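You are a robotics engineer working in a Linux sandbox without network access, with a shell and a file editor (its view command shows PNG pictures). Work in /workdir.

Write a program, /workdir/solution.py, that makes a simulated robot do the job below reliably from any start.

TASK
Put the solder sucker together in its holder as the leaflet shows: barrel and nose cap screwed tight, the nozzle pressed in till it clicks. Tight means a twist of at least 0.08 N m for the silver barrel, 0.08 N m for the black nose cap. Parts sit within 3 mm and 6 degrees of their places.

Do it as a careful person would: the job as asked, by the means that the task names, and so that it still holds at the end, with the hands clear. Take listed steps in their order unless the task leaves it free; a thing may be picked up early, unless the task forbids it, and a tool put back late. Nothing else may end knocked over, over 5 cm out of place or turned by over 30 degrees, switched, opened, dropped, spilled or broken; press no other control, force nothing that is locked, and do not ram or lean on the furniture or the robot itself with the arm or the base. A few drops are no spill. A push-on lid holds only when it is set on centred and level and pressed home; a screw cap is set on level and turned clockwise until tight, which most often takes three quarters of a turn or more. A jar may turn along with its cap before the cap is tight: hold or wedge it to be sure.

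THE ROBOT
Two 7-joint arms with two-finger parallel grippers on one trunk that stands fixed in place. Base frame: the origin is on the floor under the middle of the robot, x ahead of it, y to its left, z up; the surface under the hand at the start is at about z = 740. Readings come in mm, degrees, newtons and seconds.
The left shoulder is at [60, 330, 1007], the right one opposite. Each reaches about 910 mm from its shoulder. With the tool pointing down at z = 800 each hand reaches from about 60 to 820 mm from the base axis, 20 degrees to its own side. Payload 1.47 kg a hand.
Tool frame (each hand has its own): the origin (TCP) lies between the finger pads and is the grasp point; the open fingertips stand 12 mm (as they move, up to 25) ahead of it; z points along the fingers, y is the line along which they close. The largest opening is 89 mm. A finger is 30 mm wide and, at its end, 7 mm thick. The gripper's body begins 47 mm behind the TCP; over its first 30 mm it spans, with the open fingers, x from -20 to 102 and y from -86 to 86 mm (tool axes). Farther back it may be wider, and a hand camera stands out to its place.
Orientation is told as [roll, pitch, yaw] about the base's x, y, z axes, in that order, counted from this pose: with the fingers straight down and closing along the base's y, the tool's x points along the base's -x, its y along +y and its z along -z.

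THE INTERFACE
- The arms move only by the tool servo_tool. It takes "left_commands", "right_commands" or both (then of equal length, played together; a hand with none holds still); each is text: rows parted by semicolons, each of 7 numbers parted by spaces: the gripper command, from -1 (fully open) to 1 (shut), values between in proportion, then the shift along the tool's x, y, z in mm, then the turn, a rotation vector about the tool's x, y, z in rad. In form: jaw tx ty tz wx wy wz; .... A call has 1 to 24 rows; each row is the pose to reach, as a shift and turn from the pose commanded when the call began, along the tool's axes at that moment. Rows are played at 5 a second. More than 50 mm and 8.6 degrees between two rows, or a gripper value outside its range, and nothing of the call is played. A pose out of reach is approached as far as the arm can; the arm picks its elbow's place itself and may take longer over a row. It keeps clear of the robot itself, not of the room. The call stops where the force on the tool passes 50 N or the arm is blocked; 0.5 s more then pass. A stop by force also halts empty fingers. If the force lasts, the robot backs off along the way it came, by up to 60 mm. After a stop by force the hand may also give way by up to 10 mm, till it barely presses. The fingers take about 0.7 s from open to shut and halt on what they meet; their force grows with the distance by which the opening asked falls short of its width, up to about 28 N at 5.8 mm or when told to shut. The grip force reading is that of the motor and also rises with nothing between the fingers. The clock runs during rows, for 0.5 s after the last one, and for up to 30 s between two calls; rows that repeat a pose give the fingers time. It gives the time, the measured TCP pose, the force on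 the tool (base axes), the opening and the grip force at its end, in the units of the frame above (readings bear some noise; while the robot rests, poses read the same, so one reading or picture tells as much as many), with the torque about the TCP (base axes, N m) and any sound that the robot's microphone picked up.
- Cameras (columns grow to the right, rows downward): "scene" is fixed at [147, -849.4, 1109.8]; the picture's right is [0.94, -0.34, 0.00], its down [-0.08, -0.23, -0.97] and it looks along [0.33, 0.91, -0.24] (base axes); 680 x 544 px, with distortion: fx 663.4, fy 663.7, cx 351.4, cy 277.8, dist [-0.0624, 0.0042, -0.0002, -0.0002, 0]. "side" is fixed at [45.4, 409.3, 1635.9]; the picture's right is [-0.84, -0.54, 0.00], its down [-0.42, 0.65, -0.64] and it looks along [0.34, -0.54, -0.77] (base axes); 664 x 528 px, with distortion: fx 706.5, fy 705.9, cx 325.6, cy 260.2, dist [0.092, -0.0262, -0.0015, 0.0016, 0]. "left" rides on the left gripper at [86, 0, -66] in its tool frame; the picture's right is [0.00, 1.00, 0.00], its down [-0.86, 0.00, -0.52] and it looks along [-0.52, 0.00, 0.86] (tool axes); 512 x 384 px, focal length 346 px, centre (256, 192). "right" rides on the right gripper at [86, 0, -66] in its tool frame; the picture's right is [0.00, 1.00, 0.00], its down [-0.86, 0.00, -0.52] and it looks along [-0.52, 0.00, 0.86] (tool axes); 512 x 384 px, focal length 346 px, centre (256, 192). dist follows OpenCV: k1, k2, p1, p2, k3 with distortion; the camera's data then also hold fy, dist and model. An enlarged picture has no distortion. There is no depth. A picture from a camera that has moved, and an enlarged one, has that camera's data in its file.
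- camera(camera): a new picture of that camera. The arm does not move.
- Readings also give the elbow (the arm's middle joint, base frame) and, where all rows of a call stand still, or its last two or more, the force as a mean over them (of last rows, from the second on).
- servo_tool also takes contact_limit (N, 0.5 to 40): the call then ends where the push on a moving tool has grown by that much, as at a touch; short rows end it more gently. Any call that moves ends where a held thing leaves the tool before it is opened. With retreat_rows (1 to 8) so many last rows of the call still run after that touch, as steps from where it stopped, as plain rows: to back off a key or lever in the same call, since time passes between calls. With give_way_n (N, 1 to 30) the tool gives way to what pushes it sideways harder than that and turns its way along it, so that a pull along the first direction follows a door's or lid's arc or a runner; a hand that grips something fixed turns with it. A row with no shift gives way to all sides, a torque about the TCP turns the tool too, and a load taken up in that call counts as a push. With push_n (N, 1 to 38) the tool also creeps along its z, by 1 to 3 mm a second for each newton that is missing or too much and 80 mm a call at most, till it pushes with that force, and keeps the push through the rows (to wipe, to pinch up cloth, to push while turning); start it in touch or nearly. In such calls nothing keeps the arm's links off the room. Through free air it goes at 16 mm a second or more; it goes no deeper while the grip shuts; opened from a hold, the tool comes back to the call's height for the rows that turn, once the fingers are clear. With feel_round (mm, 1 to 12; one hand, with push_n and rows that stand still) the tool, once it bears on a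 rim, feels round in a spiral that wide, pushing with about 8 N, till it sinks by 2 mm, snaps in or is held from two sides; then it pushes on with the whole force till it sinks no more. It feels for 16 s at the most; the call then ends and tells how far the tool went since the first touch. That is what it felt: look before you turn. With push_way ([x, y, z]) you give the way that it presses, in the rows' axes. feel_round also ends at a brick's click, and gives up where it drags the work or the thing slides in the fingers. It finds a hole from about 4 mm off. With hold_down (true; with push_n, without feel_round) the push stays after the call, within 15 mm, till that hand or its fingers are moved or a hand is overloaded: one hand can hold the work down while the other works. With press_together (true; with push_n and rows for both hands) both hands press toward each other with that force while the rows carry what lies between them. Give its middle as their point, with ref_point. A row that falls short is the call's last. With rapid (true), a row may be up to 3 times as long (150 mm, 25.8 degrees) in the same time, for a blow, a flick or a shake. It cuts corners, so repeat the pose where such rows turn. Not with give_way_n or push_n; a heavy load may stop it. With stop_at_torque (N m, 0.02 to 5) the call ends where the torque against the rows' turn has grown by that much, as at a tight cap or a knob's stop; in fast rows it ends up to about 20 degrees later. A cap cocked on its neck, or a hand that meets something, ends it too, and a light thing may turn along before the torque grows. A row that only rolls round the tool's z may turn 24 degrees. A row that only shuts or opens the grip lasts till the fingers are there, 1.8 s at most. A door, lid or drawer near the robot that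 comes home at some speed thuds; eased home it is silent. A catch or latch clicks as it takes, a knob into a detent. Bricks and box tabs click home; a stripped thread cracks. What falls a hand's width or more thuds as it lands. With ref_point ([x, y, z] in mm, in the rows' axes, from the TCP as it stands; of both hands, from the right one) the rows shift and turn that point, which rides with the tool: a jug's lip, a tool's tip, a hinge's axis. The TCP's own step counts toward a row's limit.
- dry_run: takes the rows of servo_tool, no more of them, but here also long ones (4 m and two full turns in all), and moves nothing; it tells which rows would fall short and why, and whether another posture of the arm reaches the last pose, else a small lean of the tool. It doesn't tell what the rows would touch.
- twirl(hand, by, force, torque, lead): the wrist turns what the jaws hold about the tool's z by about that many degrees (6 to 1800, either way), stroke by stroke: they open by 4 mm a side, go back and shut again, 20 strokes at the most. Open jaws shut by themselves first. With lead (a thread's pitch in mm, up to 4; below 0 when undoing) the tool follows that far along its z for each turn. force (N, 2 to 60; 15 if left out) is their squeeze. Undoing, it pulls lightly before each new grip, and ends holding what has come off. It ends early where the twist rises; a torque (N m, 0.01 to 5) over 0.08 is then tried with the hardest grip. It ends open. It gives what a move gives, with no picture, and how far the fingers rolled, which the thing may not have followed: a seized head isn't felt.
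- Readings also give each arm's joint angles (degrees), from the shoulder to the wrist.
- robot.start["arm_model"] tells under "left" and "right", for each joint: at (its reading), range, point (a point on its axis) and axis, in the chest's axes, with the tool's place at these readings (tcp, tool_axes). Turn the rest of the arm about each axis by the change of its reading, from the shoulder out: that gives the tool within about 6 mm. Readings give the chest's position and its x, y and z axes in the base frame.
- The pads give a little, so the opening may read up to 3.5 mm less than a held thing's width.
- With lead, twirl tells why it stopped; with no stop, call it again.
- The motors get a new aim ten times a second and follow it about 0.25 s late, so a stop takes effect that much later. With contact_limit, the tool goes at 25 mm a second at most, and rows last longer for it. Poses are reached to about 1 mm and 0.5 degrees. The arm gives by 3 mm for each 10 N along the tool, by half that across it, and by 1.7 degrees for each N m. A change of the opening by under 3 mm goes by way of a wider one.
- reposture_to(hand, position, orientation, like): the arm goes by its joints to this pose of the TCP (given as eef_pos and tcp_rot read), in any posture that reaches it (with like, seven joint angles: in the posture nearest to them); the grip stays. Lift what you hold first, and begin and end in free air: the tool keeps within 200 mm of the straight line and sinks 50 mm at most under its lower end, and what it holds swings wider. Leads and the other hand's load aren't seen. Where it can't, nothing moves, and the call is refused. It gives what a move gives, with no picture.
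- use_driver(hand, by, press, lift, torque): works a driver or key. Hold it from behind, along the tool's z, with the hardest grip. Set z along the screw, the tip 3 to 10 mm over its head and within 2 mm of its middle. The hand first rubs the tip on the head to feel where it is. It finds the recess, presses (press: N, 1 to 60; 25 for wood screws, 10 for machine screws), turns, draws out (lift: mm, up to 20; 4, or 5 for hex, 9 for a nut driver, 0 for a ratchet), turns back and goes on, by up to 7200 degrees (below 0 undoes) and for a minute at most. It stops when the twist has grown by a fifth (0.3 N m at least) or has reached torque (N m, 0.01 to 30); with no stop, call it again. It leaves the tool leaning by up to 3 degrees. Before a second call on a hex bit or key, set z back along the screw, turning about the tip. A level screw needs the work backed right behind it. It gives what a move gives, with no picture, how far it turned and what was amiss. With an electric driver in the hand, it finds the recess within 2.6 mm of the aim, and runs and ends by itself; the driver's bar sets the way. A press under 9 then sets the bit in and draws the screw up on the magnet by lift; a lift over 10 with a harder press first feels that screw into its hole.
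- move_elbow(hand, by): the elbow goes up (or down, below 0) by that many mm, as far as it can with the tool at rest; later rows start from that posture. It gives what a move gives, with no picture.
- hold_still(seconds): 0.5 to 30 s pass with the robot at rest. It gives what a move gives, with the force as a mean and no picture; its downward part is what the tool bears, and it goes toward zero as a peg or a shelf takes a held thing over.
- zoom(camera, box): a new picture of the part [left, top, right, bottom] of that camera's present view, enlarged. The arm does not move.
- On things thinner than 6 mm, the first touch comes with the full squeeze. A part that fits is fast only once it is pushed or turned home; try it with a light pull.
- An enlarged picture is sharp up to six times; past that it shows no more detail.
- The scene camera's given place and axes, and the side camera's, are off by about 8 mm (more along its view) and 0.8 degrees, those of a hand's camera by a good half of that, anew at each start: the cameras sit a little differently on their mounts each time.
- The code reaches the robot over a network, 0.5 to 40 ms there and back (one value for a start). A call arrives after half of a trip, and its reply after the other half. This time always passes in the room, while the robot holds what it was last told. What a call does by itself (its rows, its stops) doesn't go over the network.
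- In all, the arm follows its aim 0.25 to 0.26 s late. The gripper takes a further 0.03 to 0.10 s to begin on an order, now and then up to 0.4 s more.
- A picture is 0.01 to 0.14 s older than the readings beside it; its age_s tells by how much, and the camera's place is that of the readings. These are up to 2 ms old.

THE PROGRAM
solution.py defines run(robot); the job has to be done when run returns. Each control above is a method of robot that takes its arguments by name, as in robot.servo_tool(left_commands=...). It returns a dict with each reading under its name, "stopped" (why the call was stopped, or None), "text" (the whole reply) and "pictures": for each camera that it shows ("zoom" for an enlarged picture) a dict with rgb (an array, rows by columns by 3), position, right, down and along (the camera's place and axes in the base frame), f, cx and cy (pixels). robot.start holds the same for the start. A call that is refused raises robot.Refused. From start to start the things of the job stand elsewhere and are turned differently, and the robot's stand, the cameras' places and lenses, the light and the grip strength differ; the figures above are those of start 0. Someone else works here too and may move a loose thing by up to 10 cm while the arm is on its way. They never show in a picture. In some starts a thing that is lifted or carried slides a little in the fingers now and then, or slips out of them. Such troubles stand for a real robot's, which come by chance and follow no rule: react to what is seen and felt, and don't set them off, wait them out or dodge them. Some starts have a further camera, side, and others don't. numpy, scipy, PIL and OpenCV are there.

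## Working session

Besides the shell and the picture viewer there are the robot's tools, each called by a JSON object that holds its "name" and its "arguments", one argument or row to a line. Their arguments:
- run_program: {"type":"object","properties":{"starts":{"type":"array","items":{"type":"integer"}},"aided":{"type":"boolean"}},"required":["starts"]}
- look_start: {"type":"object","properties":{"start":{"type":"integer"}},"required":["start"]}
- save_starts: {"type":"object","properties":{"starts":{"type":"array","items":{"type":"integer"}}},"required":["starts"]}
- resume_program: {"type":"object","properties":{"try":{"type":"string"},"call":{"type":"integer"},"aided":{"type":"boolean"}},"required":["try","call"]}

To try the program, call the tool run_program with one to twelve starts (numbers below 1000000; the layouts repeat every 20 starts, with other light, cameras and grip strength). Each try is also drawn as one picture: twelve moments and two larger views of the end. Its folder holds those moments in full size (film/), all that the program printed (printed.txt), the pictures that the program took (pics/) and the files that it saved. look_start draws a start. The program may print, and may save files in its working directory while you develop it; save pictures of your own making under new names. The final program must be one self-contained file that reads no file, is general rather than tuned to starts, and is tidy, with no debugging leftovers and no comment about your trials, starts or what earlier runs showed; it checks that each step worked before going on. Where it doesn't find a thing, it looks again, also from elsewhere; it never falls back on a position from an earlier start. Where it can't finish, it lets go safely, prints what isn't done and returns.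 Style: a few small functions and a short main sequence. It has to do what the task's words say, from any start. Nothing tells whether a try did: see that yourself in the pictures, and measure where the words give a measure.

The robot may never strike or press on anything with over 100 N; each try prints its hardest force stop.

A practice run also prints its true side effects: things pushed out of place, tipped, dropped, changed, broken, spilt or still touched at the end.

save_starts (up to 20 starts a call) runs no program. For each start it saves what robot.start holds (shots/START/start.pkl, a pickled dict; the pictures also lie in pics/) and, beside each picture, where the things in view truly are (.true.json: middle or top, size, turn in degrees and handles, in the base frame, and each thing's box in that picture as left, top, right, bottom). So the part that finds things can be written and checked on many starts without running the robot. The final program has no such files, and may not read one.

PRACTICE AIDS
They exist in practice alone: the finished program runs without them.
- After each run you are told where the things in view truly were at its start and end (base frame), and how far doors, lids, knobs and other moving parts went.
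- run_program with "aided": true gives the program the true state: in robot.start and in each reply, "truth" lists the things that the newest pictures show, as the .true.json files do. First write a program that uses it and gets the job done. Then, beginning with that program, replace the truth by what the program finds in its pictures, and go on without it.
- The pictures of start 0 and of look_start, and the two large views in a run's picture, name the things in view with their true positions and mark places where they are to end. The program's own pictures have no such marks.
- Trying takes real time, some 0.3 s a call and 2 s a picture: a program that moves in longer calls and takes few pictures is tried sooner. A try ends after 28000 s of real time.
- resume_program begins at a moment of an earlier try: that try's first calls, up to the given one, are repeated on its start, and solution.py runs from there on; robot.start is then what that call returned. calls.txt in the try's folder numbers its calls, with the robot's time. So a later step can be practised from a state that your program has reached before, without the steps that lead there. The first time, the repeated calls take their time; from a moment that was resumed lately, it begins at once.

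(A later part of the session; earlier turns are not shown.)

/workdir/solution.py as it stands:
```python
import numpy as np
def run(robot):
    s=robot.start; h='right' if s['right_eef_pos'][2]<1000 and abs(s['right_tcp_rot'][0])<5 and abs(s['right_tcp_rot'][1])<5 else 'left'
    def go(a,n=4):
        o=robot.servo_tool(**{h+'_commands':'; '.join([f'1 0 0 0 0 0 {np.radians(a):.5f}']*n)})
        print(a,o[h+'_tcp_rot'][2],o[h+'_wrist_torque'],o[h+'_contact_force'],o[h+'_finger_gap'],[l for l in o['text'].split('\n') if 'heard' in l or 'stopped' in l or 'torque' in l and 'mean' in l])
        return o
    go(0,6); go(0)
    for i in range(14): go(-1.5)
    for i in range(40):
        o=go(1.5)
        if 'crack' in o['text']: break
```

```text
truly, at the start (base frame, mm): blue sucker handle middle [600.0, -71.0, 789.0], turned -94.0 degrees; brass piston middle [608.0, 19.0, 783.0], turned -94.0 degrees; steel spring middle [612.0, -187.0, 760.0], turned -61.0 degrees; yellow filter middle [503.0, 5.0, 771.0], turned 161.0 degrees; silver barrel middle [355.0, -174.0, 777.0], turned 27.0 degrees; black nose cap middle [546.0, 19.0, 774.0], turned 74.0 degrees; white nozzle middle [488.0, -65.0, 774.0], turned -94.0 degrees; sucker parts block middle [549.0, -21.0, 753.0], turned -94.0 degrees; yellow taped transformer middle [375.0, -490.0, 754.0], turned -84.0 degrees; silver heat sink middle [495.0, -490.0, 750.0], turned -95.0 degrees
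truly, at the end (base frame, mm): blue sucker handle middle [600.0, -71.0, 789.0], turned -94.0 degrees; brass piston middle [608.0, 19.0, 783.0], turned -94.0 degrees; steel spring middle [612.0, -187.0, 760.0], turned -61.0 degrees; yellow filter middle [503.0, 5.0, 771.0], turned 161.0 degrees; silver barrel middle [355.0, -174.0, 777.0], turned 27.0 degrees; black nose cap middle [546.0, 19.0, 774.0], turned 74.0 degrees; white nozzle middle [488.0, -65.0, 774.0], turned -94.0 degrees; sucker parts block middle [549.0, -21.0, 753.0], turned -94.0 degrees; yellow taped transformer middle [375.0, -490.0, 754.0], turned -84.0 degrees; silver heat sink middle [495.0, -490.0, 750.0], turned -95.0 degrees
0.02, 0.02, -0.02] [0.0, -0.8, 0.3] 0.0 []
-1.5 13.5 [-0.03, -0.02, -0.02] [0.6, 0.3, 0.4] 0.0 []
-1.5 14.9 [0.01, 0.01, -0.01] [-0.3, 0.6, 0.3] 0.0 []
-1.5 16.7 [0.03, -0.01, -0.03] [0.4, -0.6, 0.4] 0.0 []
-1.5 18.0 [-0.01, -0.02, 0.01] [0.2, 0.5, 0.2] 0.0 []
-1.5 19.3 [0.03, -0.01, -0.02] [-0.2, 0.0, -0.2] 0.0 []
-1.5 21.1 [-0.02, 0.02, 0.0] [-1.2, 0.0, 1.0] 0.0 []
1.5 19.6 [-0.01, 0.01, 0.03] [0.0, -0.4, -0.2] 0.0 []
1.5 18.2 [0.02, 0.01, 0.0] [0.6, 0.0, 0.7] 0.0 []
1.5 16.5 [-0.02, -0.01, -0.02] [0.4, -0.9, 0.6] 0.0 []
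1.5 15.2 [-0.02, 0.0, 0.03] [0.3, 0.6, -0.1] 0.0 []
1.5 13.4 [-0.05, 0.0, -0.01] [-0.4, 0.4, -0.4] 0.0 []
1.5 12.1 [0.01, 0.0, -0.02] [-0.5, -0.5, 0.0] 0.0 []
1.5 10.7 [0.03, -0.03, 0.0] [0.0, -1.1, -0.2] 0.0 []
1.5 8.9 [0.01, 0.0, 0.07] [-0.1, -0.7, -0.6] 0.0 []
1.5 7.6 [0.02, 0.02, 0.01] [0.5, 0.0, 0.3] 0.0 []
1.5 6.3 [-0.03, 0.0, 0.02] [0.0, -0.1, 0.8] 0.0 []
1.5 4.5 [0.01, 0.02, -0.02] [0.2, 0.6, 1.1] 0.0 []
1.5 3.1 [0.03, -0.01, -0.03] [-0.7, -0.3, -0.5] 0.0 []
1.5 1.7 [0.03, -0.02, 0.0] [0.9, 1.0, -1.1] 0.0 []
1.5 0.2 [-0.03, 0.03, -0.04] [0.7, -0.8, -0.5] 0.0 []
1.5 -1.3 [-0.01, -0.01, 0.01] [-0.5, 0.0, -0.1] 0.0 []
1.5 -3.1 [-0.02, 0.04, 0.02] [-0.7, 0.0, -0.4] 0.0 []
1.5 -4.4 [-0.02, -0.01, -0.01] [-0.5, 1.2, -0.4] 0.0 []
1.5 -5.8 [0.05, 0.01, -0.03] [0.7, 0.7, 0.3] 0.0 []
1.5 -7.6 [0.01, 0.02, 0.0] [-0.2, 0.4, 0.0] 0.0 []
1.5 -8.9 [-0.02, -0.01, 0.02] [-0.1, -0.7, -0.6] 0.0 []
1.5 -10.3 [0.02, 0.01, -0.01] [-0.5, 1.0, -0.1] 0.0 []
1.5 -12.1 [0.0, 0.03, 0.02] [0.9, -0.4, -0.4] 0.0 []
1.5 -13.4 [-0.02, 0.0, 0.03] [0.4, 0.4, -0.2] 0.0 []
1.5 -14.9 [0.03, -0.03, -0.03] [-0.2, 0.3, 0.7] 0.0 []
1.5 -16.4 [-0.02, 0.05, 0.04] [0.8, 0.4, -0.3] 0.0 []
1.5 -17.8 [0.0, -0.04, 0.0] [0.0, 0.3, 0.2] 0.0 []
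1.5 -19.6 [0.0, -0.02, -0.02] [0.8, -0.6, -0.5] 0.0 []
1.5 -20.9 [0.0, 0.0, -0.02] [0.0, 0.0, 0.1] 0.0 []
1.5 -22.4 [-0.02, 0.04, -0.02] [0.8, 0.2, -0.2] 0.0 []
1.5 -23.9 [0.05, -0.02, 0.05] [-1.8, -0.1, 0.2] 0.0 []
1.5 -25.3 [0.01, 0.02, 0.03] [0.9, -0.1, 0.9] 0.0 []
1.5 -27.1 [-0.02, 0.02, 0.01] [-0.2, -0.4, 0.3] 0.0 []
1.5 -28.4 [0.02, 0.0, -0.01] [-0.1, -0.7, 0.7] 0.0 []
1.5 -29.8 [0.0, -0.01, 0.0] [0.5, 0.5, 0.5] 0.0 []
1.5 -31.5 [0.0, 0.0, -0.02] [-0.6, -0.3, -1.0] 0.0 []
1.5 -32.9 [-0.01, 0.01, -0.02] [0.8, -0.5, -0.1] 0.0 []
1.5 -34.2 [0.03, 0.03, 0.0] [-0.2, 0.1, 0.3] 0.0 []
1.5 -36.1 [-0.01, 0.01, 0.0] [0.2, 0.3, 0.8] 0.0 []
1.5 -37.4 [0.01, 0.04, -0.03] [0.1, -0.3, -0.4] 0.0 []
1.5 -38.7 [0.0, 0.01, 0.02] [0.0, -1.5, 0.5] 0.0 []

start 50: the program ran to its end; ended at 76 s after 56 calls; force stops 0; side effects: none; picture: runs/018_start50/film.png
truly, at the start (base frame, mm): blue sucker handle middle [512.0, 17.0, 789.0], turned -108.0 degrees; brass piston middle [541.0, 103.0, 783.0], turned -108.0 degrees; steel spring middle [346.0, 87.0, 760.0], turned 62.0 degrees; yellow filter middle [458.0, 83.0, 771.0], turned 141.0 degrees; silver barrel middle [268.0, 64.0, 777.0], turned -149.0 degrees; black nose cap middle [419.0, 95.0, 774.0], turned -108.0 degrees; white nozzle middle [405.0, 50.0, 774.0], turned -108.0 degrees; sucker parts block middle [475.0, 78.0, 753.0], turned -108.0 degrees; leaflet middle [710.0, -149.0, 873.0], turned -89.0 degrees; silver heat sink middle [445.0, -390.0, 750.0], turned -95.0 degrees; yellow taped transformer middle [325.0, -390.0, 754.0], turned -84.0 degrees
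truly, at the end (base frame, mm): blue sucker handle middle [512.0, 17.0, 789.0], turned -108.0 degrees; brass piston middle [541.0, 103.0, 783.0], turned -108.0 degrees; steel spring middle [346.0, 87.0, 760.0], turned 62.0 degrees; yellow filter middle [458.0, 83.0, 771.0], turned 141.0 degrees; silver barrel middle [268.0, 64.0, 777.0], turned -149.0 degrees; black nose cap middle [419.0, 95.0, 774.0], turned -108.0 degrees; white nozzle middle [405.0, 50.0, 774.0], turned -108.0 degrees; sucker parts block middle [475.0, 78.0, 753.0], turned -108.0 degrees; leaflet middle [710.0, -149.0, 873.0], turned -89.0 degrees; silver heat sink middle [445.0, -390.0, 750.0], turned -95.0 degrees; yellow taped transformer middle [325.0, -390.0, 754.0], turned -84.0 degrees
 -0.01, 0.01] [0.3, 0.1, 0.2] 0.0 []
-1.5 13.6 [0.03, -0.03, 0.0] [-0.6, 0.1, 0.8] 0.0 []
-1.5 15.0 [0.02, -0.02, -0.01] [-1.0, 0.6, -0.2] 0.0 []
-1.5 16.3 [0.0, -0.03, -0.03] [-0.8, 0.2, -0.2] 0.0 []
-1.5 18.1 [-0.02, -0.03, -0.01] [-0.1, -0.1, 0.0] 0.0 []
-1.5 19.6 [0.01, 0.05, 0.02] [0.2, -0.1, 0.6] 0.0 []
-1.5 21.0 [0.04, -0.01, 0.0] [0.1, 0.0, -0.1] 0.0 []
1.5 19.6 [-0.04, -0.04, -0.03] [0.9, 0.0, 0.3] 0.0 []
1.5 18.3 [-0.04, 0.01, 0.02] [-0.1, -0.1, -0.7] 0.0 []
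1.5 16.4 [0.01, 0.0, 0.01] [0.0, 0.5, -0.5] 0.0 []
1.5 15.1 [-0.03, 0.01, 0.0] [-0.1, 0.2, 0.1] 0.0 []
1.5 13.7 [-0.03, -0.03, -0.02] [-0.5, 0.2, -0.1] 0.0 []
1.5 11.9 [-0.01, -0.02, 0.01] [-0.2, 1.3, -0.1] 0.0 []
1.5 10.6 [0.02, -0.01, -0.03] [-0.3, 0.5, 0.6] 0.0 []
1.5 9.2 [0.01, 0.02, 0.03] [-0.6, 0.5, -0.1] 0.0 []
1.5 7.3 [0.01, 0.02, -0.01] [-0.2, 0.3, 0.1] 0.0 []
1.5 6.0 [0.01, 0.02, -0.01] [-0.3, 0.2, 0.9] 0.0 []
1.5 4.6 [-0.02, 0.02, 0.02] [-0.6, -0.5, -0.2] 0.0 []
1.5 2.9 [-0.03, 0.0, -0.01] [0.1, 0.5, -0.2] 0.0 []
1.5 1.5 [0.01, 0.04, 0.03] [-0.1, 0.0, 0.1] 0.0 []
1.5 0.2 [-0.03, 0.02, 0.0] [-0.8, 0.5, 0.0] 0.0 []
1.5 -1.6 [0.02, 0.01, 0.03] [-0.2, 0.0, -0.1] 0.0 []
1.5 -3.0 [0.04, 0.02, 0.01] [0.3, -0.4, 0.2] 0.0 []
1.5 -4.4 [0.0, 0.01, 0.02] [-1.2, -0.5, -0.2] 0.0 []
1.5 -5.8 [0.01, 0.01, 0.02] [-0.2, 0.5, -0.3] 0.0 []
1.5 -7.6 [0.04, 0.01, 0.01] [-0.7, -0.1, 0.1] 0.0 []
1.5 -9.0 [-0.02, 0.02, 0.06] [0.9, -0.3, -1.0] 0.0 []
1.5 -10.4 [0.04, 0.0, 0.02] [1.3, 0.5, -0.2] 0.0 []
1.5 -12.1 [-0.02, 0.01, -0.01] [-1.3, -0.1, 0.0] 0.0 []
1.5 -13.5 [0.01, -0.01, 0.02] [-0.7, 0.5, 0.0] 0.0 []
1.5 -14.8 [-0.04, 0.0, 0.0] [0.7, 0.4, 0.0] 0.0 []
1.5 -16.6 [-0.01, -0.02, 0.03] [-0.5, 0.1, 0.0] 0.0 []
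1.5 -18.0 [-0.01, 0.01, -0.02] [0.0, 0.2, 0.2] 0.0 []
1.5 -19.3 [-0.01, 0.02, 0.02] [0.1, -0.2, 0.1] 0.0 []
1.5 -21.1 [0.01, 0.0, 0.02] [-0.6, -0.1, -0.4] 0.0 []
1.5 -22.5 [-0.02, 0.0, -0.01] [0.1, -0.3, -0.1] 0.0 []
1.5 -23.8 [0.0, 0.0, -0.01] [0.5, -0.7, -0.8] 0.0 []
1.5 -25.6 [0.04, 0.01, -0.01] [-0.1, 0.5, -0.4] 0.0 []
1.5 -27.1 [0.01, -0.02, 0.0] [-0.4, 0.6, -0.3] 0.0 []
1.5 -28.4 [0.0, -0.02, -0.02] [-0.3, 0.2, 0.7] 0.0 []
1.5 -30.1 [0.01, -0.02, -0.01] [0.0, 0.0, 0.2] 0.0 []
1.5 -31.5 [-0.02, 0.02, 0.02] [0.2, 0.2, -0.3] 0.0 []
1.5 -32.9 [0.01, -0.02, 0.0] [-0.3, 0.0, -0.2] 0.0 []
1.5 -34.6 [-0.03, 0.02, -0.03] [-0.1, -0.6, 0.3] 0.0 []
1.5 -36.1 [0.0, 0.03, 0.0] [-1.1, -0.4, -0.8] 0.0 []
1.5 -37.5 [0.02, 0.0, 0.01] [-0.2, 0.1, 0.7] 0.0 []
1.5 -38.9 [0.02, 0.02, -0.01] [0.0, 0.2, 0.8] 0.0 []

start 52: the program ran to its end; ended at 77 s after 56 calls; force stops 0; side effects: none; picture: runs/018_start52/film.png
truly, at the start (base frame, mm): blue sucker handle middle [603.0, -14.0, 789.0], turned -115.0 degrees; brass piston middle [643.0, 67.0, 783.0], turned -115.0 degrees; steel spring middle [673.0, 56.0, 760.0], turned -43.0 degrees; yellow filter middle [541.0, 119.0, 771.0], turned -115.0 degrees; silver barrel middle [430.0, -36.0, 777.0], turned 35.0 degrees; black nose cap middle [586.0, 78.0, 774.0], turned 3.0 degrees; white nozzle middle [500.0, 32.0, 774.0], turned -115.0 degrees; sucker parts block middle [573.0, 51.0, 753.0], turned -115.0 degrees; yellow taped transformer middle [425.0, -440.0, 754.0], turned -84.0 degrees; silver heat sink middle [545.0, -440.0, 750.0], turned -95.0 degrees
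truly, at the end (base frame, mm): blue sucker handle middle [603.0, -14.0, 789.0], turned -115.0 degrees; brass piston middle [643.0, 67.0, 783.0], turned -115.0 degrees; steel spring middle [673.0, 56.0, 760.0], turned -43.0 degrees; yellow filter middle [541.0, 119.0, 771.0], turned -115.0 degrees; silver barrel middle [430.0, -36.0, 777.0], turned 35.0 degrees; black nose cap middle [586.0, 78.0, 774.0], turned 3.0 degrees; white nozzle middle [500.0, 32.0, 774.0], turned -115.0 degrees; sucker parts block middle [573.0, 51.0, 753.0], turned -115.0 degrees; yellow taped transformer middle [425.0, -440.0, 754.0], turned -84.0 degrees; silver heat sink middle [545.0, -440.0, 750.0], turned -95.0 degrees
2, 0.0, 0.0] [-0.1, -0.6, 0.0] 0.1 []
-1.5 13.4 [0.01, -0.01, 0.02] [-0.3, -0.1, 0.1] 0.1 []
-1.5 14.9 [0.02, 0.0, -0.01] [0.6, 0.0, -0.6] 0.1 []
-1.5 16.4 [0.0, -0.02, 0.01] [1.4, -0.2, 0.0] 0.1 []
-1.5 17.9 [0.01, -0.04, -0.01] [-0.5, -0.9, 0.3] 0.1 []
-1.5 19.4 [0.01, -0.01, 0.0] [0.4, 0.6, -0.2] 0.1 []
-1.5 20.9 [0.02, -0.02, -0.01] [-0.6, 0.6, -0.1] 0.1 []
1.5 19.6 [0.02, 0.01, 0.0] [-0.2, 0.2, 0.1] 0.1 []
1.5 18.1 [-0.02, -0.01, -0.01] [0.2, 0.4, -0.2] 0.1 []
1.5 16.7 [0.03, 0.0, -0.01] [0.2, 0.6, -0.1] 0.1 []
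1.5 14.9 [0.04, 0.0, -0.03] [-0.8, 0.1, 0.1] 0.1 []
1.5 13.6 [0.02, 0.01, 0.06] [0.3, 0.8, -0.6] 0.1 []
1.5 12.1 [0.03, 0.02, 0.01] [0.7, -0.3, 0.2] 0.1 []
1.5 10.6 [0.01, 0.02, -0.02] [-0.1, 0.4, -0.3] 0.1 []
1.5 9.1 [0.01, 0.02, 0.01] [0.7, -0.3, 0.8] 0.1 []
1.5 7.6 [0.0, 0.04, -0.02] [-0.3, -0.7, -0.6] 0.1 []
1.5 6.1 [0.02, -0.02, 0.02] [-0.2, 0.0, 1.0] 0.1 []
1.5 4.6 [-0.04, -0.01, 0.02] [-0.8, -0.9, -0.1] 0.1 []
1.5 3.1 [0.01, 0.0, 0.01] [1.2, 0.1, 1.1] 0.1 []
1.5 1.6 [0.01, -0.03, 0.01] [-0.4, 0.2, 0.1] 0.1 []
1.5 0.1 [0.02, -0.01, -0.04] [0.6, -0.9, 0.2] 0.1 []
1.5 -1.4 [-0.03, -0.02, -0.02] [-0.5, 0.9, 0.2] 0.1 []
1.5 -2.8 [0.01, -0.05, 0.05] [0.0, 0.3, 0.9] 0.1 []
1.5 -4.3 [0.03, 0.03, 0.01] [-0.5, 0.9, 0.3] 0.1 []
1.5 -6.1 [0.03, 0.0, -0.03] [-0.3, 0.0, 0.2] 0.1 []
1.5 -7.4 [0.02, 0.02, -0.01] [-0.9, -0.4, 0.1] 0.1 []
1.5 -8.9 [-0.02, 0.03, -0.03] [0.3, -0.5, -0.1] 0.1 []
1.5 -10.4 [0.0, -0.01, -0.03] [0.1, -0.4, 0.3] 0.1 []
1.5 -11.9 [-0.02, 0.01, 0.01] [-0.2, -0.2, -0.2] 0.1 []
1.5 -13.4 [-0.02, 0.01, -0.03] [0.5, 0.6, 0.0] 0.1 []
1.5 -14.9 [0.01, 0.02, -0.02] [-0.9, 0.0, -0.6] 0.1 []
1.5 -16.4 [0.0, -0.04, 0.02] [-0.1, -0.3, 0.0] 0.1 []
1.5 -17.7 [-0.01, 0.03, -0.02] [-0.4, 0.3, -0.3] 0.1 []
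1.5 -19.5 [0.0, -0.04, 0.02] [-0.8, -0.1, 0.2] 0.1 []
1.5 -21.0 [-0.02, 0.0, 0.01] [0.1, 0.6, 0.9] 0.1 []
1.5 -22.5 [0.0, 0.0, 0.0] [0.1, -0.6, -0.2] 0.1 []
1.5 -24.0 [-0.01, -0.01, 0.0] [-0.3, -0.1, 0.8] 0.1 []
1.5 -25.5 [0.0, -0.03, -0.01] [-1.1, -0.1, 0.9] 0.1 []
1.5 -27.0 [-0.03, 0.0, -0.03] [0.4, -0.7, 0.8] 0.1 []
1.5 -28.5 [0.0, 0.0, 0.02] [-1.0, -0.1, 0.1] 0.1 []
1.5 -30.0 [0.04, -0.01, -0.02] [-0.2, 0.2, -0.4] 0.1 []
1.5 -31.5 [-0.01, 0.0, -0.01] [-0.4, 0.2, -0.8] 0.1 []
1.5 -32.8 [0.0, 0.02, 0.01] [0.7, -0.3, 0.2] 0.1 []
1.5 -34.3 [-0.01, 0.01, -0.01] [0.5, -0.3, 0.3] 0.1 []
1.5 -36.1 [-0.01, -0.01, -0.01] [0.0, -0.2, 1.0] 0.1 []
1.5 -37.4 [0.0, -0.01, -0.01] [0.0, 0.9, 0.6] 0.1 []
1.5 -38.8 [0.01, 0.03, -0.03] [0.4, -0.4, 0.8] 0.1 []

start 55: the program ran to its end; ended at 75 s after 56 calls; force stops 0; side effects: none; picture: runs/018_start55/film.png
truly, at the start (base frame, mm): blue sucker handle middle [560.0, 94.0, 789.0], turned -119.0 degrees; brass piston middle [605.0, 172.0, 783.0], turned -119.0 degrees; steel spring middle [429.0, -31.0, 760.0], turned -87.0 degrees; yellow filter middle [531.0, 204.0, 771.0], turned -83.0 degrees; silver barrel middle [404.0, 43.0, 777.0], turned -89.0 degrees; black nose cap middle [493.0, 175.0, 774.0], turned -74.0 degrees; white nozzle middle [461.0, 147.0, 774.0], turned -119.0 degrees; sucker parts block middle [535.0, 161.0, 753.0], turned -119.0 degrees; silver heat sink middle [495.0, -340.0, 750.0], turned -95.0 degrees; yellow taped transformer middle [375.0, -340.0, 754.0], turned -84.0 degrees; leaflet middle [802.0, 53.0, 873.0], turned -86.0 degrees; brown flat box left side middle [451.0, -426.0, 741.0], turned to 0.0 degrees (shut 90.0, open 0.0); brown flat box left back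 ear middle [542.0, -426.0, 741.0], turned to 0.0 degrees (shut 90.0, open 0.0); brown flat box left front ear middle [357.0, -426.0, 741.0], turned to -0.0 degrees (shut 90.0, open 0.0)
truly, at the end (base frame, mm): blue sucker handle middle [560.0, 94.0, 789.0], turned -119.0 degrees; brass piston middle [605.0, 172.0, 783.0], turned -119.0 degrees; steel spring middle [429.0, -31.0, 760.0], turned -87.0 degrees; yellow filter middle [531.0, 204.0, 771.0], turned -83.0 degrees; silver barrel middle [404.0, 43.0, 777.0], turned -89.0 degrees; black nose cap middle [493.0, 175.0, 774.0], turned -74.0 degrees; white nozzle middle [461.0, 147.0, 774.0], turned -119.0 degrees; sucker parts block middle [535.0, 161.0, 753.0], turned -119.0 degrees; silver heat sink middle [495.0, -340.0, 750.0], turned -95.0 degrees; yellow taped transformer middle [375.0, -340.0, 754.0], turned -84.0 degrees; leaflet middle [802.0, 53.0, 873.0], turned -86.0 degrees; brown flat box left side middle [451.0, -426.0, 741.0], turned to 0.0 degrees (shut 90.0, open 0.0); brown flat box left back ear middle [542.0, -426.0, 741.0], turned to 0.0 degrees (shut 90.0, open 0.0); brown flat box left front ear middle [357.0, -426.0, 741.0], turned to -0.0 degrees (shut 90.0, open 0.0)
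truly, parts that move: brown flat box left side turns from 90 (shut) to 0 (open) degrees: 0 at the start, 0 to 0 on the way, 0 at the end; brown flat box left back ear turns from 90 (shut) to 0 (open) degrees: 0 at the start, 0 to 0 on the way, 0 at the end; brown flat box left front ear turns from 90 (shut) to 0 (open) degrees: -0 at the start, -0 to -0 on the way, -0 at the end
-0.02, -0.06, 0.0] [0.0, 1.1, 0.2] 0.0 []
-1.5 13.4 [0.01, -0.01, 0.02] [0.4, -0.1, 0.2] 0.0 []
-1.5 14.8 [0.0, 0.0, -0.02] [0.1, -0.8, -0.5] 0.0 []
-1.5 16.6 [-0.02, -0.01, 0.03] [-0.5, 1.2, -0.9] 0.0 []
-1.5 18.0 [0.0, 0.01, 0.02] [0.8, 0.5, -0.1] 0.0 []
-1.5 19.3 [-0.02, -0.02, -0.02] [0.0, -0.8, -0.3] 0.0 []
-1.5 21.2 [0.0, 0.0, -0.02] [0.0, 0.3, 0.0] 0.0 []
1.5 19.7 [0.0, -0.03, 0.01] [-0.5, 0.8, -0.3] 0.0 []
1.5 18.2 [0.0, -0.01, -0.03] [0.3, 0.5, 0.7] 0.0 []
1.5 16.4 [0.01, 0.0, 0.02] [0.0, -0.2, -0.1] 0.0 []
1.5 15.2 [0.0, 0.0, 0.01] [0.7, -0.6, 0.2] 0.0 []
1.5 13.7 [0.0, 0.0, -0.01] [-0.4, -0.5, 0.3] 0.0 []
1.5 12.2 [0.0, 0.02, 0.01] [0.0, 0.3, -0.1] 0.0 []
1.5 10.4 [0.0, -0.02, 0.02] [0.8, 0.2, 0.4] 0.0 []
1.5 9.0 [-0.02, 0.03, -0.02] [0.0, 0.7, -0.1] 0.0 []
1.5 7.5 [0.02, -0.03, -0.02] [-0.9, -0.8, 0.9] 0.0 []
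1.5 6.1 [0.04, 0.0, -0.02] [-0.3, 0.7, 0.2] 0.0 []
1.5 4.8 [-0.02, -0.01, 0.0] [-0.6, -0.3, 0.4] 0.0 []
1.5 2.9 [-0.02, 0.03, -0.02] [-0.5, 0.8, 0.4] 0.0 []
1.5 1.6 [-0.01, 0.03, 0.01] [0.3, -0.1, -0.9] 0.0 []
1.5 0.2 [-0.02, -0.03, 0.03] [0.5, -0.1, 0.6] 0.0 []
1.5 -1.6 [-0.02, 0.03, -0.02] [-0.6, 0.8, 0.4] 0.0 []
1.5 -3.0 [0.0, 0.02, -0.05] [0.2, -0.4, 0.1] 0.0 []
1.5 -4.3 [0.01, -0.01, -0.02] [-0.5, 0.0, 0.6] 0.0 []
1.5 -6.1 [0.02, 0.0, 0.0] [-0.8, -0.3, 0.0] 0.0 []
1.5 -7.3 [0.02, -0.01, 0.0] [-0.9, 0.2, 0.5] 0.0 []
1.5 -8.8 [0.04, -0.01, -0.03] [0.4, 0.8, 0.2] 0.0 []
1.5 -10.3 [-0.02, -0.02, 0.05] [-0.4, 0.2, -0.5] 0.0 []
1.5 -12.1 [-0.01, 0.01, -0.01] [-0.2, 0.5, 1.0] 0.0 []
1.5 -13.6 [-0.01, 0.01, 0.0] [-0.3, 0.4, 0.6] 0.0 []
1.5 -14.9 [-0.01, 0.02, 0.0] [-0.2, -0.5, 0.7] 0.0 []
1.5 -16.3 [0.02, -0.01, -0.02] [-0.4, -0.5, -0.4] 0.0 []
1.5 -18.1 [0.0, 0.01, -0.02] [0.0, -0.3, -0.2] 0.0 []
1.5 -19.5 [-0.01, 0.01, 0.01] [0.2, -0.1, 0.1] 0.0 []
1.5 -20.8 [0.03, -0.02, -0.01] [-0.2, -0.7, 0.1] 0.0 []
1.5 -22.2 [0.02, 0.01, -0.03] [0.6, 0.0, -0.6] 0.0 []
1.5 -24.0 [0.01, 0.0, -0.02] [0.5, 0.5, -0.4] 0.0 []
1.5 -25.4 [0.02, 0.0, 0.03] [0.0, -0.4, -0.4] 0.0 []
1.5 -26.8 [-0.01, 0.02, 0.03] [-0.1, 1.0, -0.9] 0.0 []
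1.5 -28.6 [-0.02, -0.01, -0.02] [0.5, -0.4, -0.2] 0.0 []
1.5 -29.9 [0.0, 0.01, 0.02] [-0.1, -0.5, -0.3] 0.0 []
1.5 -31.4 [0.0, 0.0, -0.04] [0.2, -0.2, 0.2] 0.0 []
1.5 -32.7 [0.02, 0.02, 0.01] [0.9, -0.2, -0.3] 0.0 []
1.5 -34.6 [0.0, 0.01, -0.01] [-0.7, -0.5, 0.0] 0.0 []
1.5 -36.0 [0.02, 0.01, -0.03] [-0.6, -0.3, 0.0] 0.0 []
1.5 -37.4 [0.0, 0.02, -0.03] [0.0, -0.4, 0.3] 0.0 []
1.5 -38.8 [-0.04, 0.02, 0.03] [-1.3, -0.2, 0.0] 0.0 []

start 56: the program ran to its end; ended at 75 s after 56 calls; force stops 0; side effects: none; picture: runs/018_start56/film.png
truly, at the start (base frame, mm): blue sucker handle middle [528.0, 45.0, 789.0], turned -89.0 degrees; brass piston middle [527.0, 135.0, 783.0], turned -89.0 degrees; steel spring middle [598.0, 172.0, 760.0], turned -86.0 degrees; yellow filter middle [421.0, 116.0, 771.0], turned 77.0 degrees; silver barrel middle [281.0, 164.0, 777.0], turned 74.0 degrees; black nose cap middle [468.0, 34.0, 774.0], turned -108.0 degrees; white nozzle middle [415.0, 41.0, 774.0], turned -89.0 degrees; sucker parts block middle [472.0, 90.0, 753.0], turned -89.0 degrees; silver heat sink middle [445.0, -340.0, 750.0], turned -95.0 degrees; yellow taped transformer middle [325.0, -340.0, 754.0], turned -84.0 degrees; leaflet middle [736.0, 65.0, 873.0], turned -92.0 degrees; brown flat box left back ear middle [492.0, -426.0, 741.0], turned to 0.0 degrees (shut 90.0, open 0.0); brown flat box left side middle [401.0, -426.0, 741.0], turned to 0.0 degrees (shut 90.0, open 0.0); brown flat box left front ear middle [307.0, -426.0, 741.0], turned to -0.0 degrees (shut 90.0, open 0.0); brown flat box left lid wing middle [582.0, -436.0, 741.0], turned to 0.0 degrees (shut 90.0, open 0.0)
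truly, at the end (base frame, mm): blue sucker handle middle [528.0, 45.0, 789.0], turned -89.0 degrees; brass piston middle [527.0, 135.0, 783.0], turned -89.0 degrees; steel spring middle [598.0, 172.0, 760.0], turned -86.0 degrees; yellow filter middle [421.0, 116.0, 771.0], turned 77.0 degrees; silver barrel middle [281.0, 164.0, 777.0], turned 74.0 degrees; black nose cap middle [468.0, 34.0, 774.0], turned -108.0 degrees; white nozzle middle [415.0, 41.0, 774.0], turned -89.0 degrees; sucker parts block middle [472.0, 90.0, 753.0], turned -89.0 degrees; silver heat sink middle [445.0, -340.0, 750.0], turned -95.0 degrees; yellow taped transformer middle [325.0, -340.0, 754.0], turned -84.0 degrees; leaflet middle [736.0, 65.0, 873.0], turned -92.0 degrees; brown flat box left back ear middle [492.0, -426.0, 741.0], turned to 0.0 degrees (shut 90.0, open 0.0); brown flat box left side middle [401.0, -426.0, 741.0], turned to 0.0 degrees (shut 90.0, open 0.0); brown flat box left front ear middle [307.0, -426.0, 741.0], turned to -0.0 degrees (shut 90.0, open 0.0); brown flat box left lid wing middle [582.0, -436.0, 741.0], turned to 0.0 degrees (shut 90.0, open 0.0)
truly, parts that move: brown flat box left back ear turns from 90 (shut) to 0 (open) degrees: 0 at the start, 0 to 0 on the way, 0 at the end; brown flat box left side turns from 90 (shut) to 0 (open) degrees: 0 at the start, 0 to 0 on the way, 0 at the end; brown flat box left front ear turns from 90 (shut) to 0 (open) degrees: -0 at the start, -0 to -0 on the way, -0 at the end; brown flat box left lid wing turns from 90 (shut) to 0 (open) degrees: 0 at the start, 0 to 0 on the way, 0 at the end
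0.02, 0.0, -0.01] [0.4, 0.3, -0.3] 0.1 []
-1.5 13.4 [-0.01, -0.01, 0.02] [0.6, -0.2, 0.1] 0.1 []
-1.5 14.8 [0.01, -0.01, -0.01] [0.3, 0.4, -0.1] 0.1 []
-1.5 16.5 [0.0, 0.01, 0.01] [0.6, 1.4, 0.0] 0.1 []
-1.5 18.0 [0.0, -0.02, -0.02] [0.0, -0.2, 0.2] 0.1 []
-1.5 19.4 [-0.02, 0.01, 0.02] [-0.2, 1.0, 0.4] 0.1 []
-1.5 20.9 [-0.03, -0.01, 0.0] [-0.1, 0.8, 0.0] 0.1 []
1.5 19.4 [0.0, 0.0, 0.03] [-0.4, -0.1, 0.2] 0.1 []
1.5 18.2 [-0.02, 0.03, -0.04] [-1.1, -0.3, 0.4] 0.1 []
1.5 16.4 [0.02, -0.01, -0.01] [1.1, -0.7, 0.2] 0.1 []
1.5 14.9 [0.02, 0.01, 0.0] [0.7, -0.8, -0.4] 0.1 []
1.5 13.6 [-0.01, 0.0, 0.04] [0.0, 0.0, -0.2] 0.1 []
1.5 12.1 [0.0, -0.01, -0.03] [-0.1, 1.2, 0.1] 0.1 []
1.5 10.8 [0.01, -0.03, 0.01] [-0.6, 0.2, 0.2] 0.1 []
1.5 8.9 [0.01, -0.02, 0.02] [-0.7, 0.6, -0.8] 0.1 []
1.5 7.4 [0.01, -0.04, -0.01] [0.3, -0.5, 0.1] 0.1 []
1.5 6.1 [0.0, 0.03, -0.03] [0.9, -0.5, 0.3] 0.1 []
1.5 4.7 [0.03, 0.01, -0.01] [0.0, -0.6, -0.3] 0.1 []
1.5 2.9 [0.0, 0.0, 0.01] [-0.4, 0.4, -0.2] 0.1 []
1.5 1.4 [0.02, 0.0, 0.01] [0.8, -0.3, -0.1] 0.1 []
1.5 0.0 [0.02, -0.03, 0.01] [-0.1, 0.3, 0.4] 0.1 []
1.5 -1.3 [0.01, 0.01, 0.0] [0.1, -0.7, 0.1] 0.1 []
1.5 -2.8 [-0.01, -0.03, 0.01] [-0.9, -0.4, -0.2] 0.1 []
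1.5 -4.7 [0.0, -0.05, -0.02] [0.6, -0.6, -0.1] 0.1 []
1.5 -6.0 [-0.04, 0.02, 0.0] [0.3, 0.5, -0.5] 0.1 []
1.5 -7.5 [-0.03, 0.03, 0.01] [0.4, -0.5, -0.2] 0.1 []
1.5 -8.9 [-0.03, -0.01, 0.0] [-0.1, -0.6, 0.2] 0.1 []
1.5 -10.7 [0.0, 0.05, -0.02] [0.0, -0.7, 0.1] 0.1 []
1.5 -12.0 [0.04, -0.01, -0.02] [0.0, 0.1, -0.3] 0.1 []
1.5 -13.5 [-0.03, 0.0, -0.02] [1.4, -0.1, 0.0] 0.1 []
1.5 -15.0 [-0.02, -0.01, 0.02] [-1.0, 0.4, -0.1] 0.1 []
1.5 -16.3 [0.01, 0.02, -0.01] [-0.1, -1.2, 0.0] 0.1 []
1.5 -17.8 [-0.01, 0.03, -0.04] [0.4, -0.1, 0.2] 0.1 []
1.5 -19.7 [0.0, 0.01, 0.03] [-0.2, -0.6, 0.8] 0.1 []
1.5 -21.0 [-0.01, 0.01, -0.01] [-0.2, 1.0, 0.6] 0.1 []
1.5 -22.5 [0.01, -0.01, -0.01] [-0.3, -0.3, 0.2] 0.1 []
1.5 -23.9 [-0.01, -0.01, 0.02] [-0.4, 1.0, -0.2] 0.1 []
1.5 -25.2 [0.0, 0.01, 0.03] [-0.6, 0.3, 0.3] 0.1 []
1.5 -27.1 [0.0, 0.0, 0.01] [0.1, -0.8, -0.2] 0.1 []
1.5 -28.6 [0.02, 0.0, -0.01] [0.6, 0.2, -0.1] 0.1 []
1.5 -30.1 [-0.01, -0.03, -0.02] [1.1, -0.3, 1.2] 0.1 []
1.5 -31.4 [0.0, -0.01, 0.05] [0.2, 0.4, 0.3] 0.1 []
1.5 -32.9 [-0.02, 0.01, -0.01] [0.5, 0.6, 0.6] 0.1 []
1.5 -34.3 [0.02, 0.01, -0.02] [0.5, 0.1, 0.0] 0.1 []
1.5 -36.1 [-0.01, -0.01, 0.03] [0.7, 0.0, 0.7] 0.1 []
1.5 -37.5 [0.03, 0.0, 0.01] [0.3, -0.4, 0.6] 0.1 []
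1.5 -39.0 [-0.01, -0.01, -0.02] [0.2, 0.1, 0.0] 0.1 []

start 57: the program ran to its end; ended at 76 s after 56 calls; force stops 0; side effects: none; picture: runs/018_start57/film.png
truly, at the start (base frame, mm): blue sucker handle middle [602.0, 59.0, 789.0], turned -91.0 degrees; brass piston middle [605.0, 149.0, 783.0], turned -91.0 degrees; steel spring middle [436.0, -50.0, 760.0], turned -83.0 degrees; yellow filter middle [561.0, 47.0, 771.0], turned -147.0 degrees; silver barrel middle [683.0, 45.0, 777.0], turned -163.0 degrees; black nose cap middle [508.0, 144.0, 774.0], turned 95.0 degrees; white nozzle middle [490.0, 59.0, 774.0], turned -91.0 degrees; yellow taped transformer middle [425.0, -340.0, 754.0], turned -84.0 degrees; sucker parts block middle [549.0, 106.0, 753.0], turned -91.0 degrees; silver heat sink middle [545.0, -340.0, 750.0], turned -95.0 degrees; brown flat box left side middle [501.0, -426.0, 741.0], turned to 0.0 degrees (shut 90.0, open 0.0); brown flat box left front ear middle [407.0, -426.0, 741.0], turned to -0.0 degrees (shut 90.0, open 0.0); brown flat box left back ear middle [593.0, -426.0, 741.0], turned to 0.0 degrees (shut 90.0, open 0.0); leaflet middle [815.0, 19.0, 873.0], turned -92.0 degrees; brown flat box left lid wing middle [683.0, -436.0, 741.0], turned to 0.0 degrees (shut 90.0, open 0.0)
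truly, at the end (base frame, mm): blue sucker handle middle [602.0, 59.0, 789.0], turned -91.0 degrees; brass piston middle [605.0, 149.0, 783.0], turned -91.0 degrees; steel spring middle [436.0, -50.0, 760.0], turned -83.0 degrees; yellow filter middle [561.0, 47.0, 771.0], turned -147.0 degrees; silver barrel middle [683.0, 45.0, 777.0], turned -163.0 degrees; black nose cap middle [508.0, 144.0, 774.0], turned 95.0 degrees; white nozzle middle [490.0, 59.0, 774.0], turned -91.0 degrees; yellow taped transformer middle [425.0, -340.0, 754.0], turned -84.0 degrees; sucker parts block middle [549.0, 106.0, 753.0], turned -91.0 degrees; silver heat sink middle [545.0, -340.0, 750.0], turned -95.0 degrees; brown flat box left side middle [501.0, -426.0, 741.0], turned to 0.0 degrees (shut 90.0, open 0.0); brown flat box left front ear middle [407.0, -426.0, 741.0], turned to -0.0 degrees (shut 90.0, open 0.0); brown flat box left back ear middle [593.0, -426.0, 741.0], turned to 0.0 degrees (shut 90.0, open 0.0); leaflet middle [815.0, 19.0, 873.0], turned -92.0 degrees; brown flat box left lid wing middle [683.0, -436.0, 741.0], turned to 0.0 degrees (shut 90.0, open 0.0)
truly, parts that move: brown flat box left side turns from 90 (shut) to 0 (open) degrees: 0 at the start, 0 to 0 on the way, 0 at the end; brown flat box left front ear turns from 90 (shut) to 0 (open) degrees: -0 at the start, -0 to -0 on the way, -0 at the end; brown flat box left back ear turns from 90 (shut) to 0 (open) degrees: 0 at the start, 0 to 0 on the way, 0 at the end; brown flat box left lid wing turns from 90 (shut) to 0 (open) degrees: 0 at the start, 0 to 0 on the way, 0 at the end
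.02, -0.05, 0.04] [0.1, 0.3, 0.6] 0.0 []
-1.5 13.5 [0.01, 0.0, 0.02] [-1.3, 0.2, 0.4] 0.0 []
-1.5 15.0 [-0.01, 0.0, -0.03] [-0.7, -0.2, 1.0] 0.0 []
-1.5 16.6 [-0.01, -0.02, 0.0] [0.2, -0.5, 0.4] 0.0 []
-1.5 17.9 [0.01, 0.0, 0.01] [0.5, -0.1, -0.2] 0.0 []
-1.5 19.6 [0.01, -0.03, -0.02] [-0.8, 0.0, 0.4] 0.0 []
-1.5 21.0 [0.03, -0.04, 0.0] [1.0, 0.5, 0.0] 0.0 []
1.5 19.7 [-0.02, -0.03, 0.0] [-0.7, 0.1, -0.6] 0.0 []
1.5 18.3 [-0.02, -0.02, 0.0] [-0.2, -1.5, -0.1] 0.0 []
1.5 16.4 [0.03, -0.02, 0.02] [-0.5, -1.0, -0.6] 0.0 []
1.5 14.9 [-0.02, -0.03, 0.0] [0.4, 0.5, 0.1] 0.0 []
1.5 13.4 [-0.01, -0.04, 0.02] [-0.5, -0.3, 0.4] 0.0 []
1.5 12.1 [-0.02, -0.01, -0.03] [-0.1, 0.4, -0.9] 0.0 []
1.5 10.6 [-0.05, 0.02, -0.01] [-0.4, -0.7, 0.7] 0.0 []
1.5 9.1 [-0.01, 0.02, 0.0] [-0.3, -0.5, -0.1] 0.0 []
1.5 7.7 [0.0, -0.02, 0.01] [-0.4, -0.6, 0.3] 0.0 []
1.5 5.9 [-0.01, 0.01, -0.02] [-0.4, 0.4, 0.2] 0.0 []
1.5 4.5 [0.04, -0.01, -0.01] [0.3, 0.1, 0.0] 0.0 []
1.5 3.2 [0.0, -0.02, 0.02] [-0.5, 0.5, 0.1] 0.0 []
1.5 1.7 [0.01, 0.0, -0.01] [-0.6, -0.2, -0.3] 0.0 []
1.5 0.2 [-0.01, 0.03, 0.01] [0.4, -0.5, 0.8] 0.0 []
1.5 -1.2 [0.05, 0.04, 0.03] [0.8, 0.0, 0.0] 0.0 []
1.5 -3.0 [0.01, 0.02, 0.01] [0.6, 0.6, 0.6] 0.0 []
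1.5 -4.5 [0.04, -0.04, -0.02] [0.4, 0.0, 0.6] 0.0 []
1.5 -6.0 [0.02, 0.01, 0.0] [0.3, 0.0, -0.3] 0.0 []
1.5 -7.4 [0.01, 0.01, 0.01] [0.1, -0.2, -0.8] 0.0 []
1.5 -8.8 [-0.01, 0.02, 0.02] [0.4, 0.1, -0.4] 0.0 []
1.5 -10.3 [0.01, 0.0, 0.0] [0.7, -0.3, -1.6] 0.0 []
1.5 -12.0 [0.0, 0.02, 0.03] [-0.5, 0.1, -0.6] 0.0 []
1.5 -13.5 [0.03, -0.01, -0.01] [0.3, -0.2, -0.4] 0.0 []
1.5 -15.0 [0.01, 0.01, 0.04] [-0.1, -0.3, 0.5] 0.0 []
1.5 -16.3 [-0.01, 0.01, -0.01] [-0.5, -0.1, 0.9] 0.0 []
1.5 -17.8 [0.01, 0.03, -0.02] [0.3, 1.1, -0.2] 0.0 []
1.5 -19.3 [-0.02, 0.01, 0.0] [-0.7, 0.0, -0.1] 0.0 []
1.5 -21.1 [0.0, 0.02, -0.06] [0.3, -1.0, -0.4] 0.0 []
1.5 -22.5 [0.01, -0.01, -0.02] [-0.8, -0.1, 0.1] 0.0 []
1.5 -23.9 [0.0, -0.03, 0.01] [1.0, -0.4, -0.6] 0.0 []
1.5 -25.2 [-0.02, 0.02, 0.02] [1.4, -0.2, 0.3] 0.0 []
1.5 -27.1 [0.03, 0.0, 0.05] [-1.0, 0.3, 0.0] 0.0 []
1.5 -28.4 [-0.04, -0.03, -0.02] [-0.1, -0.2, 0.9] 0.0 []
1.5 -29.9 [-0.02, 0.02, 0.02] [0.1, -0.3, 0.1] 0.0 []
1.5 -31.4 [0.0, -0.04, 0.0] [0.8, -0.2, -0.1] 0.0 []
1.5 -32.8 [-0.01, 0.02, 0.01] [-0.6, -0.4, 0.2] 0.0 []
1.5 -34.6 [0.01, 0.01, 0.01] [0.6, 0.1, 0.0] 0.0 []
1.5 -35.9 [0.01, -0.02, 0.01] [0.3, 0.6, 0.2] 0.0 []
1.5 -37.4 [0.01, -0.01, 0.0] [0.0, 0.9, 0.2] 0.0 []
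1.5 -38.9 [0.01, 0.01, 0.01] [-0.3, 0.5, 0.1] 0.0 []
```

```bash
cd /workdir; cp dev/wrap.py solution.py; rm -rf runs/018_*/pics; cat solution.py; cd dev; python -c "import hooks"; df -h /workdir | tail -1
```

```text
import sys; sys.path.insert(0,'/workdir/dev')
from hooks import run
/dev/vda        252G  2.8G   79G   4% /
```

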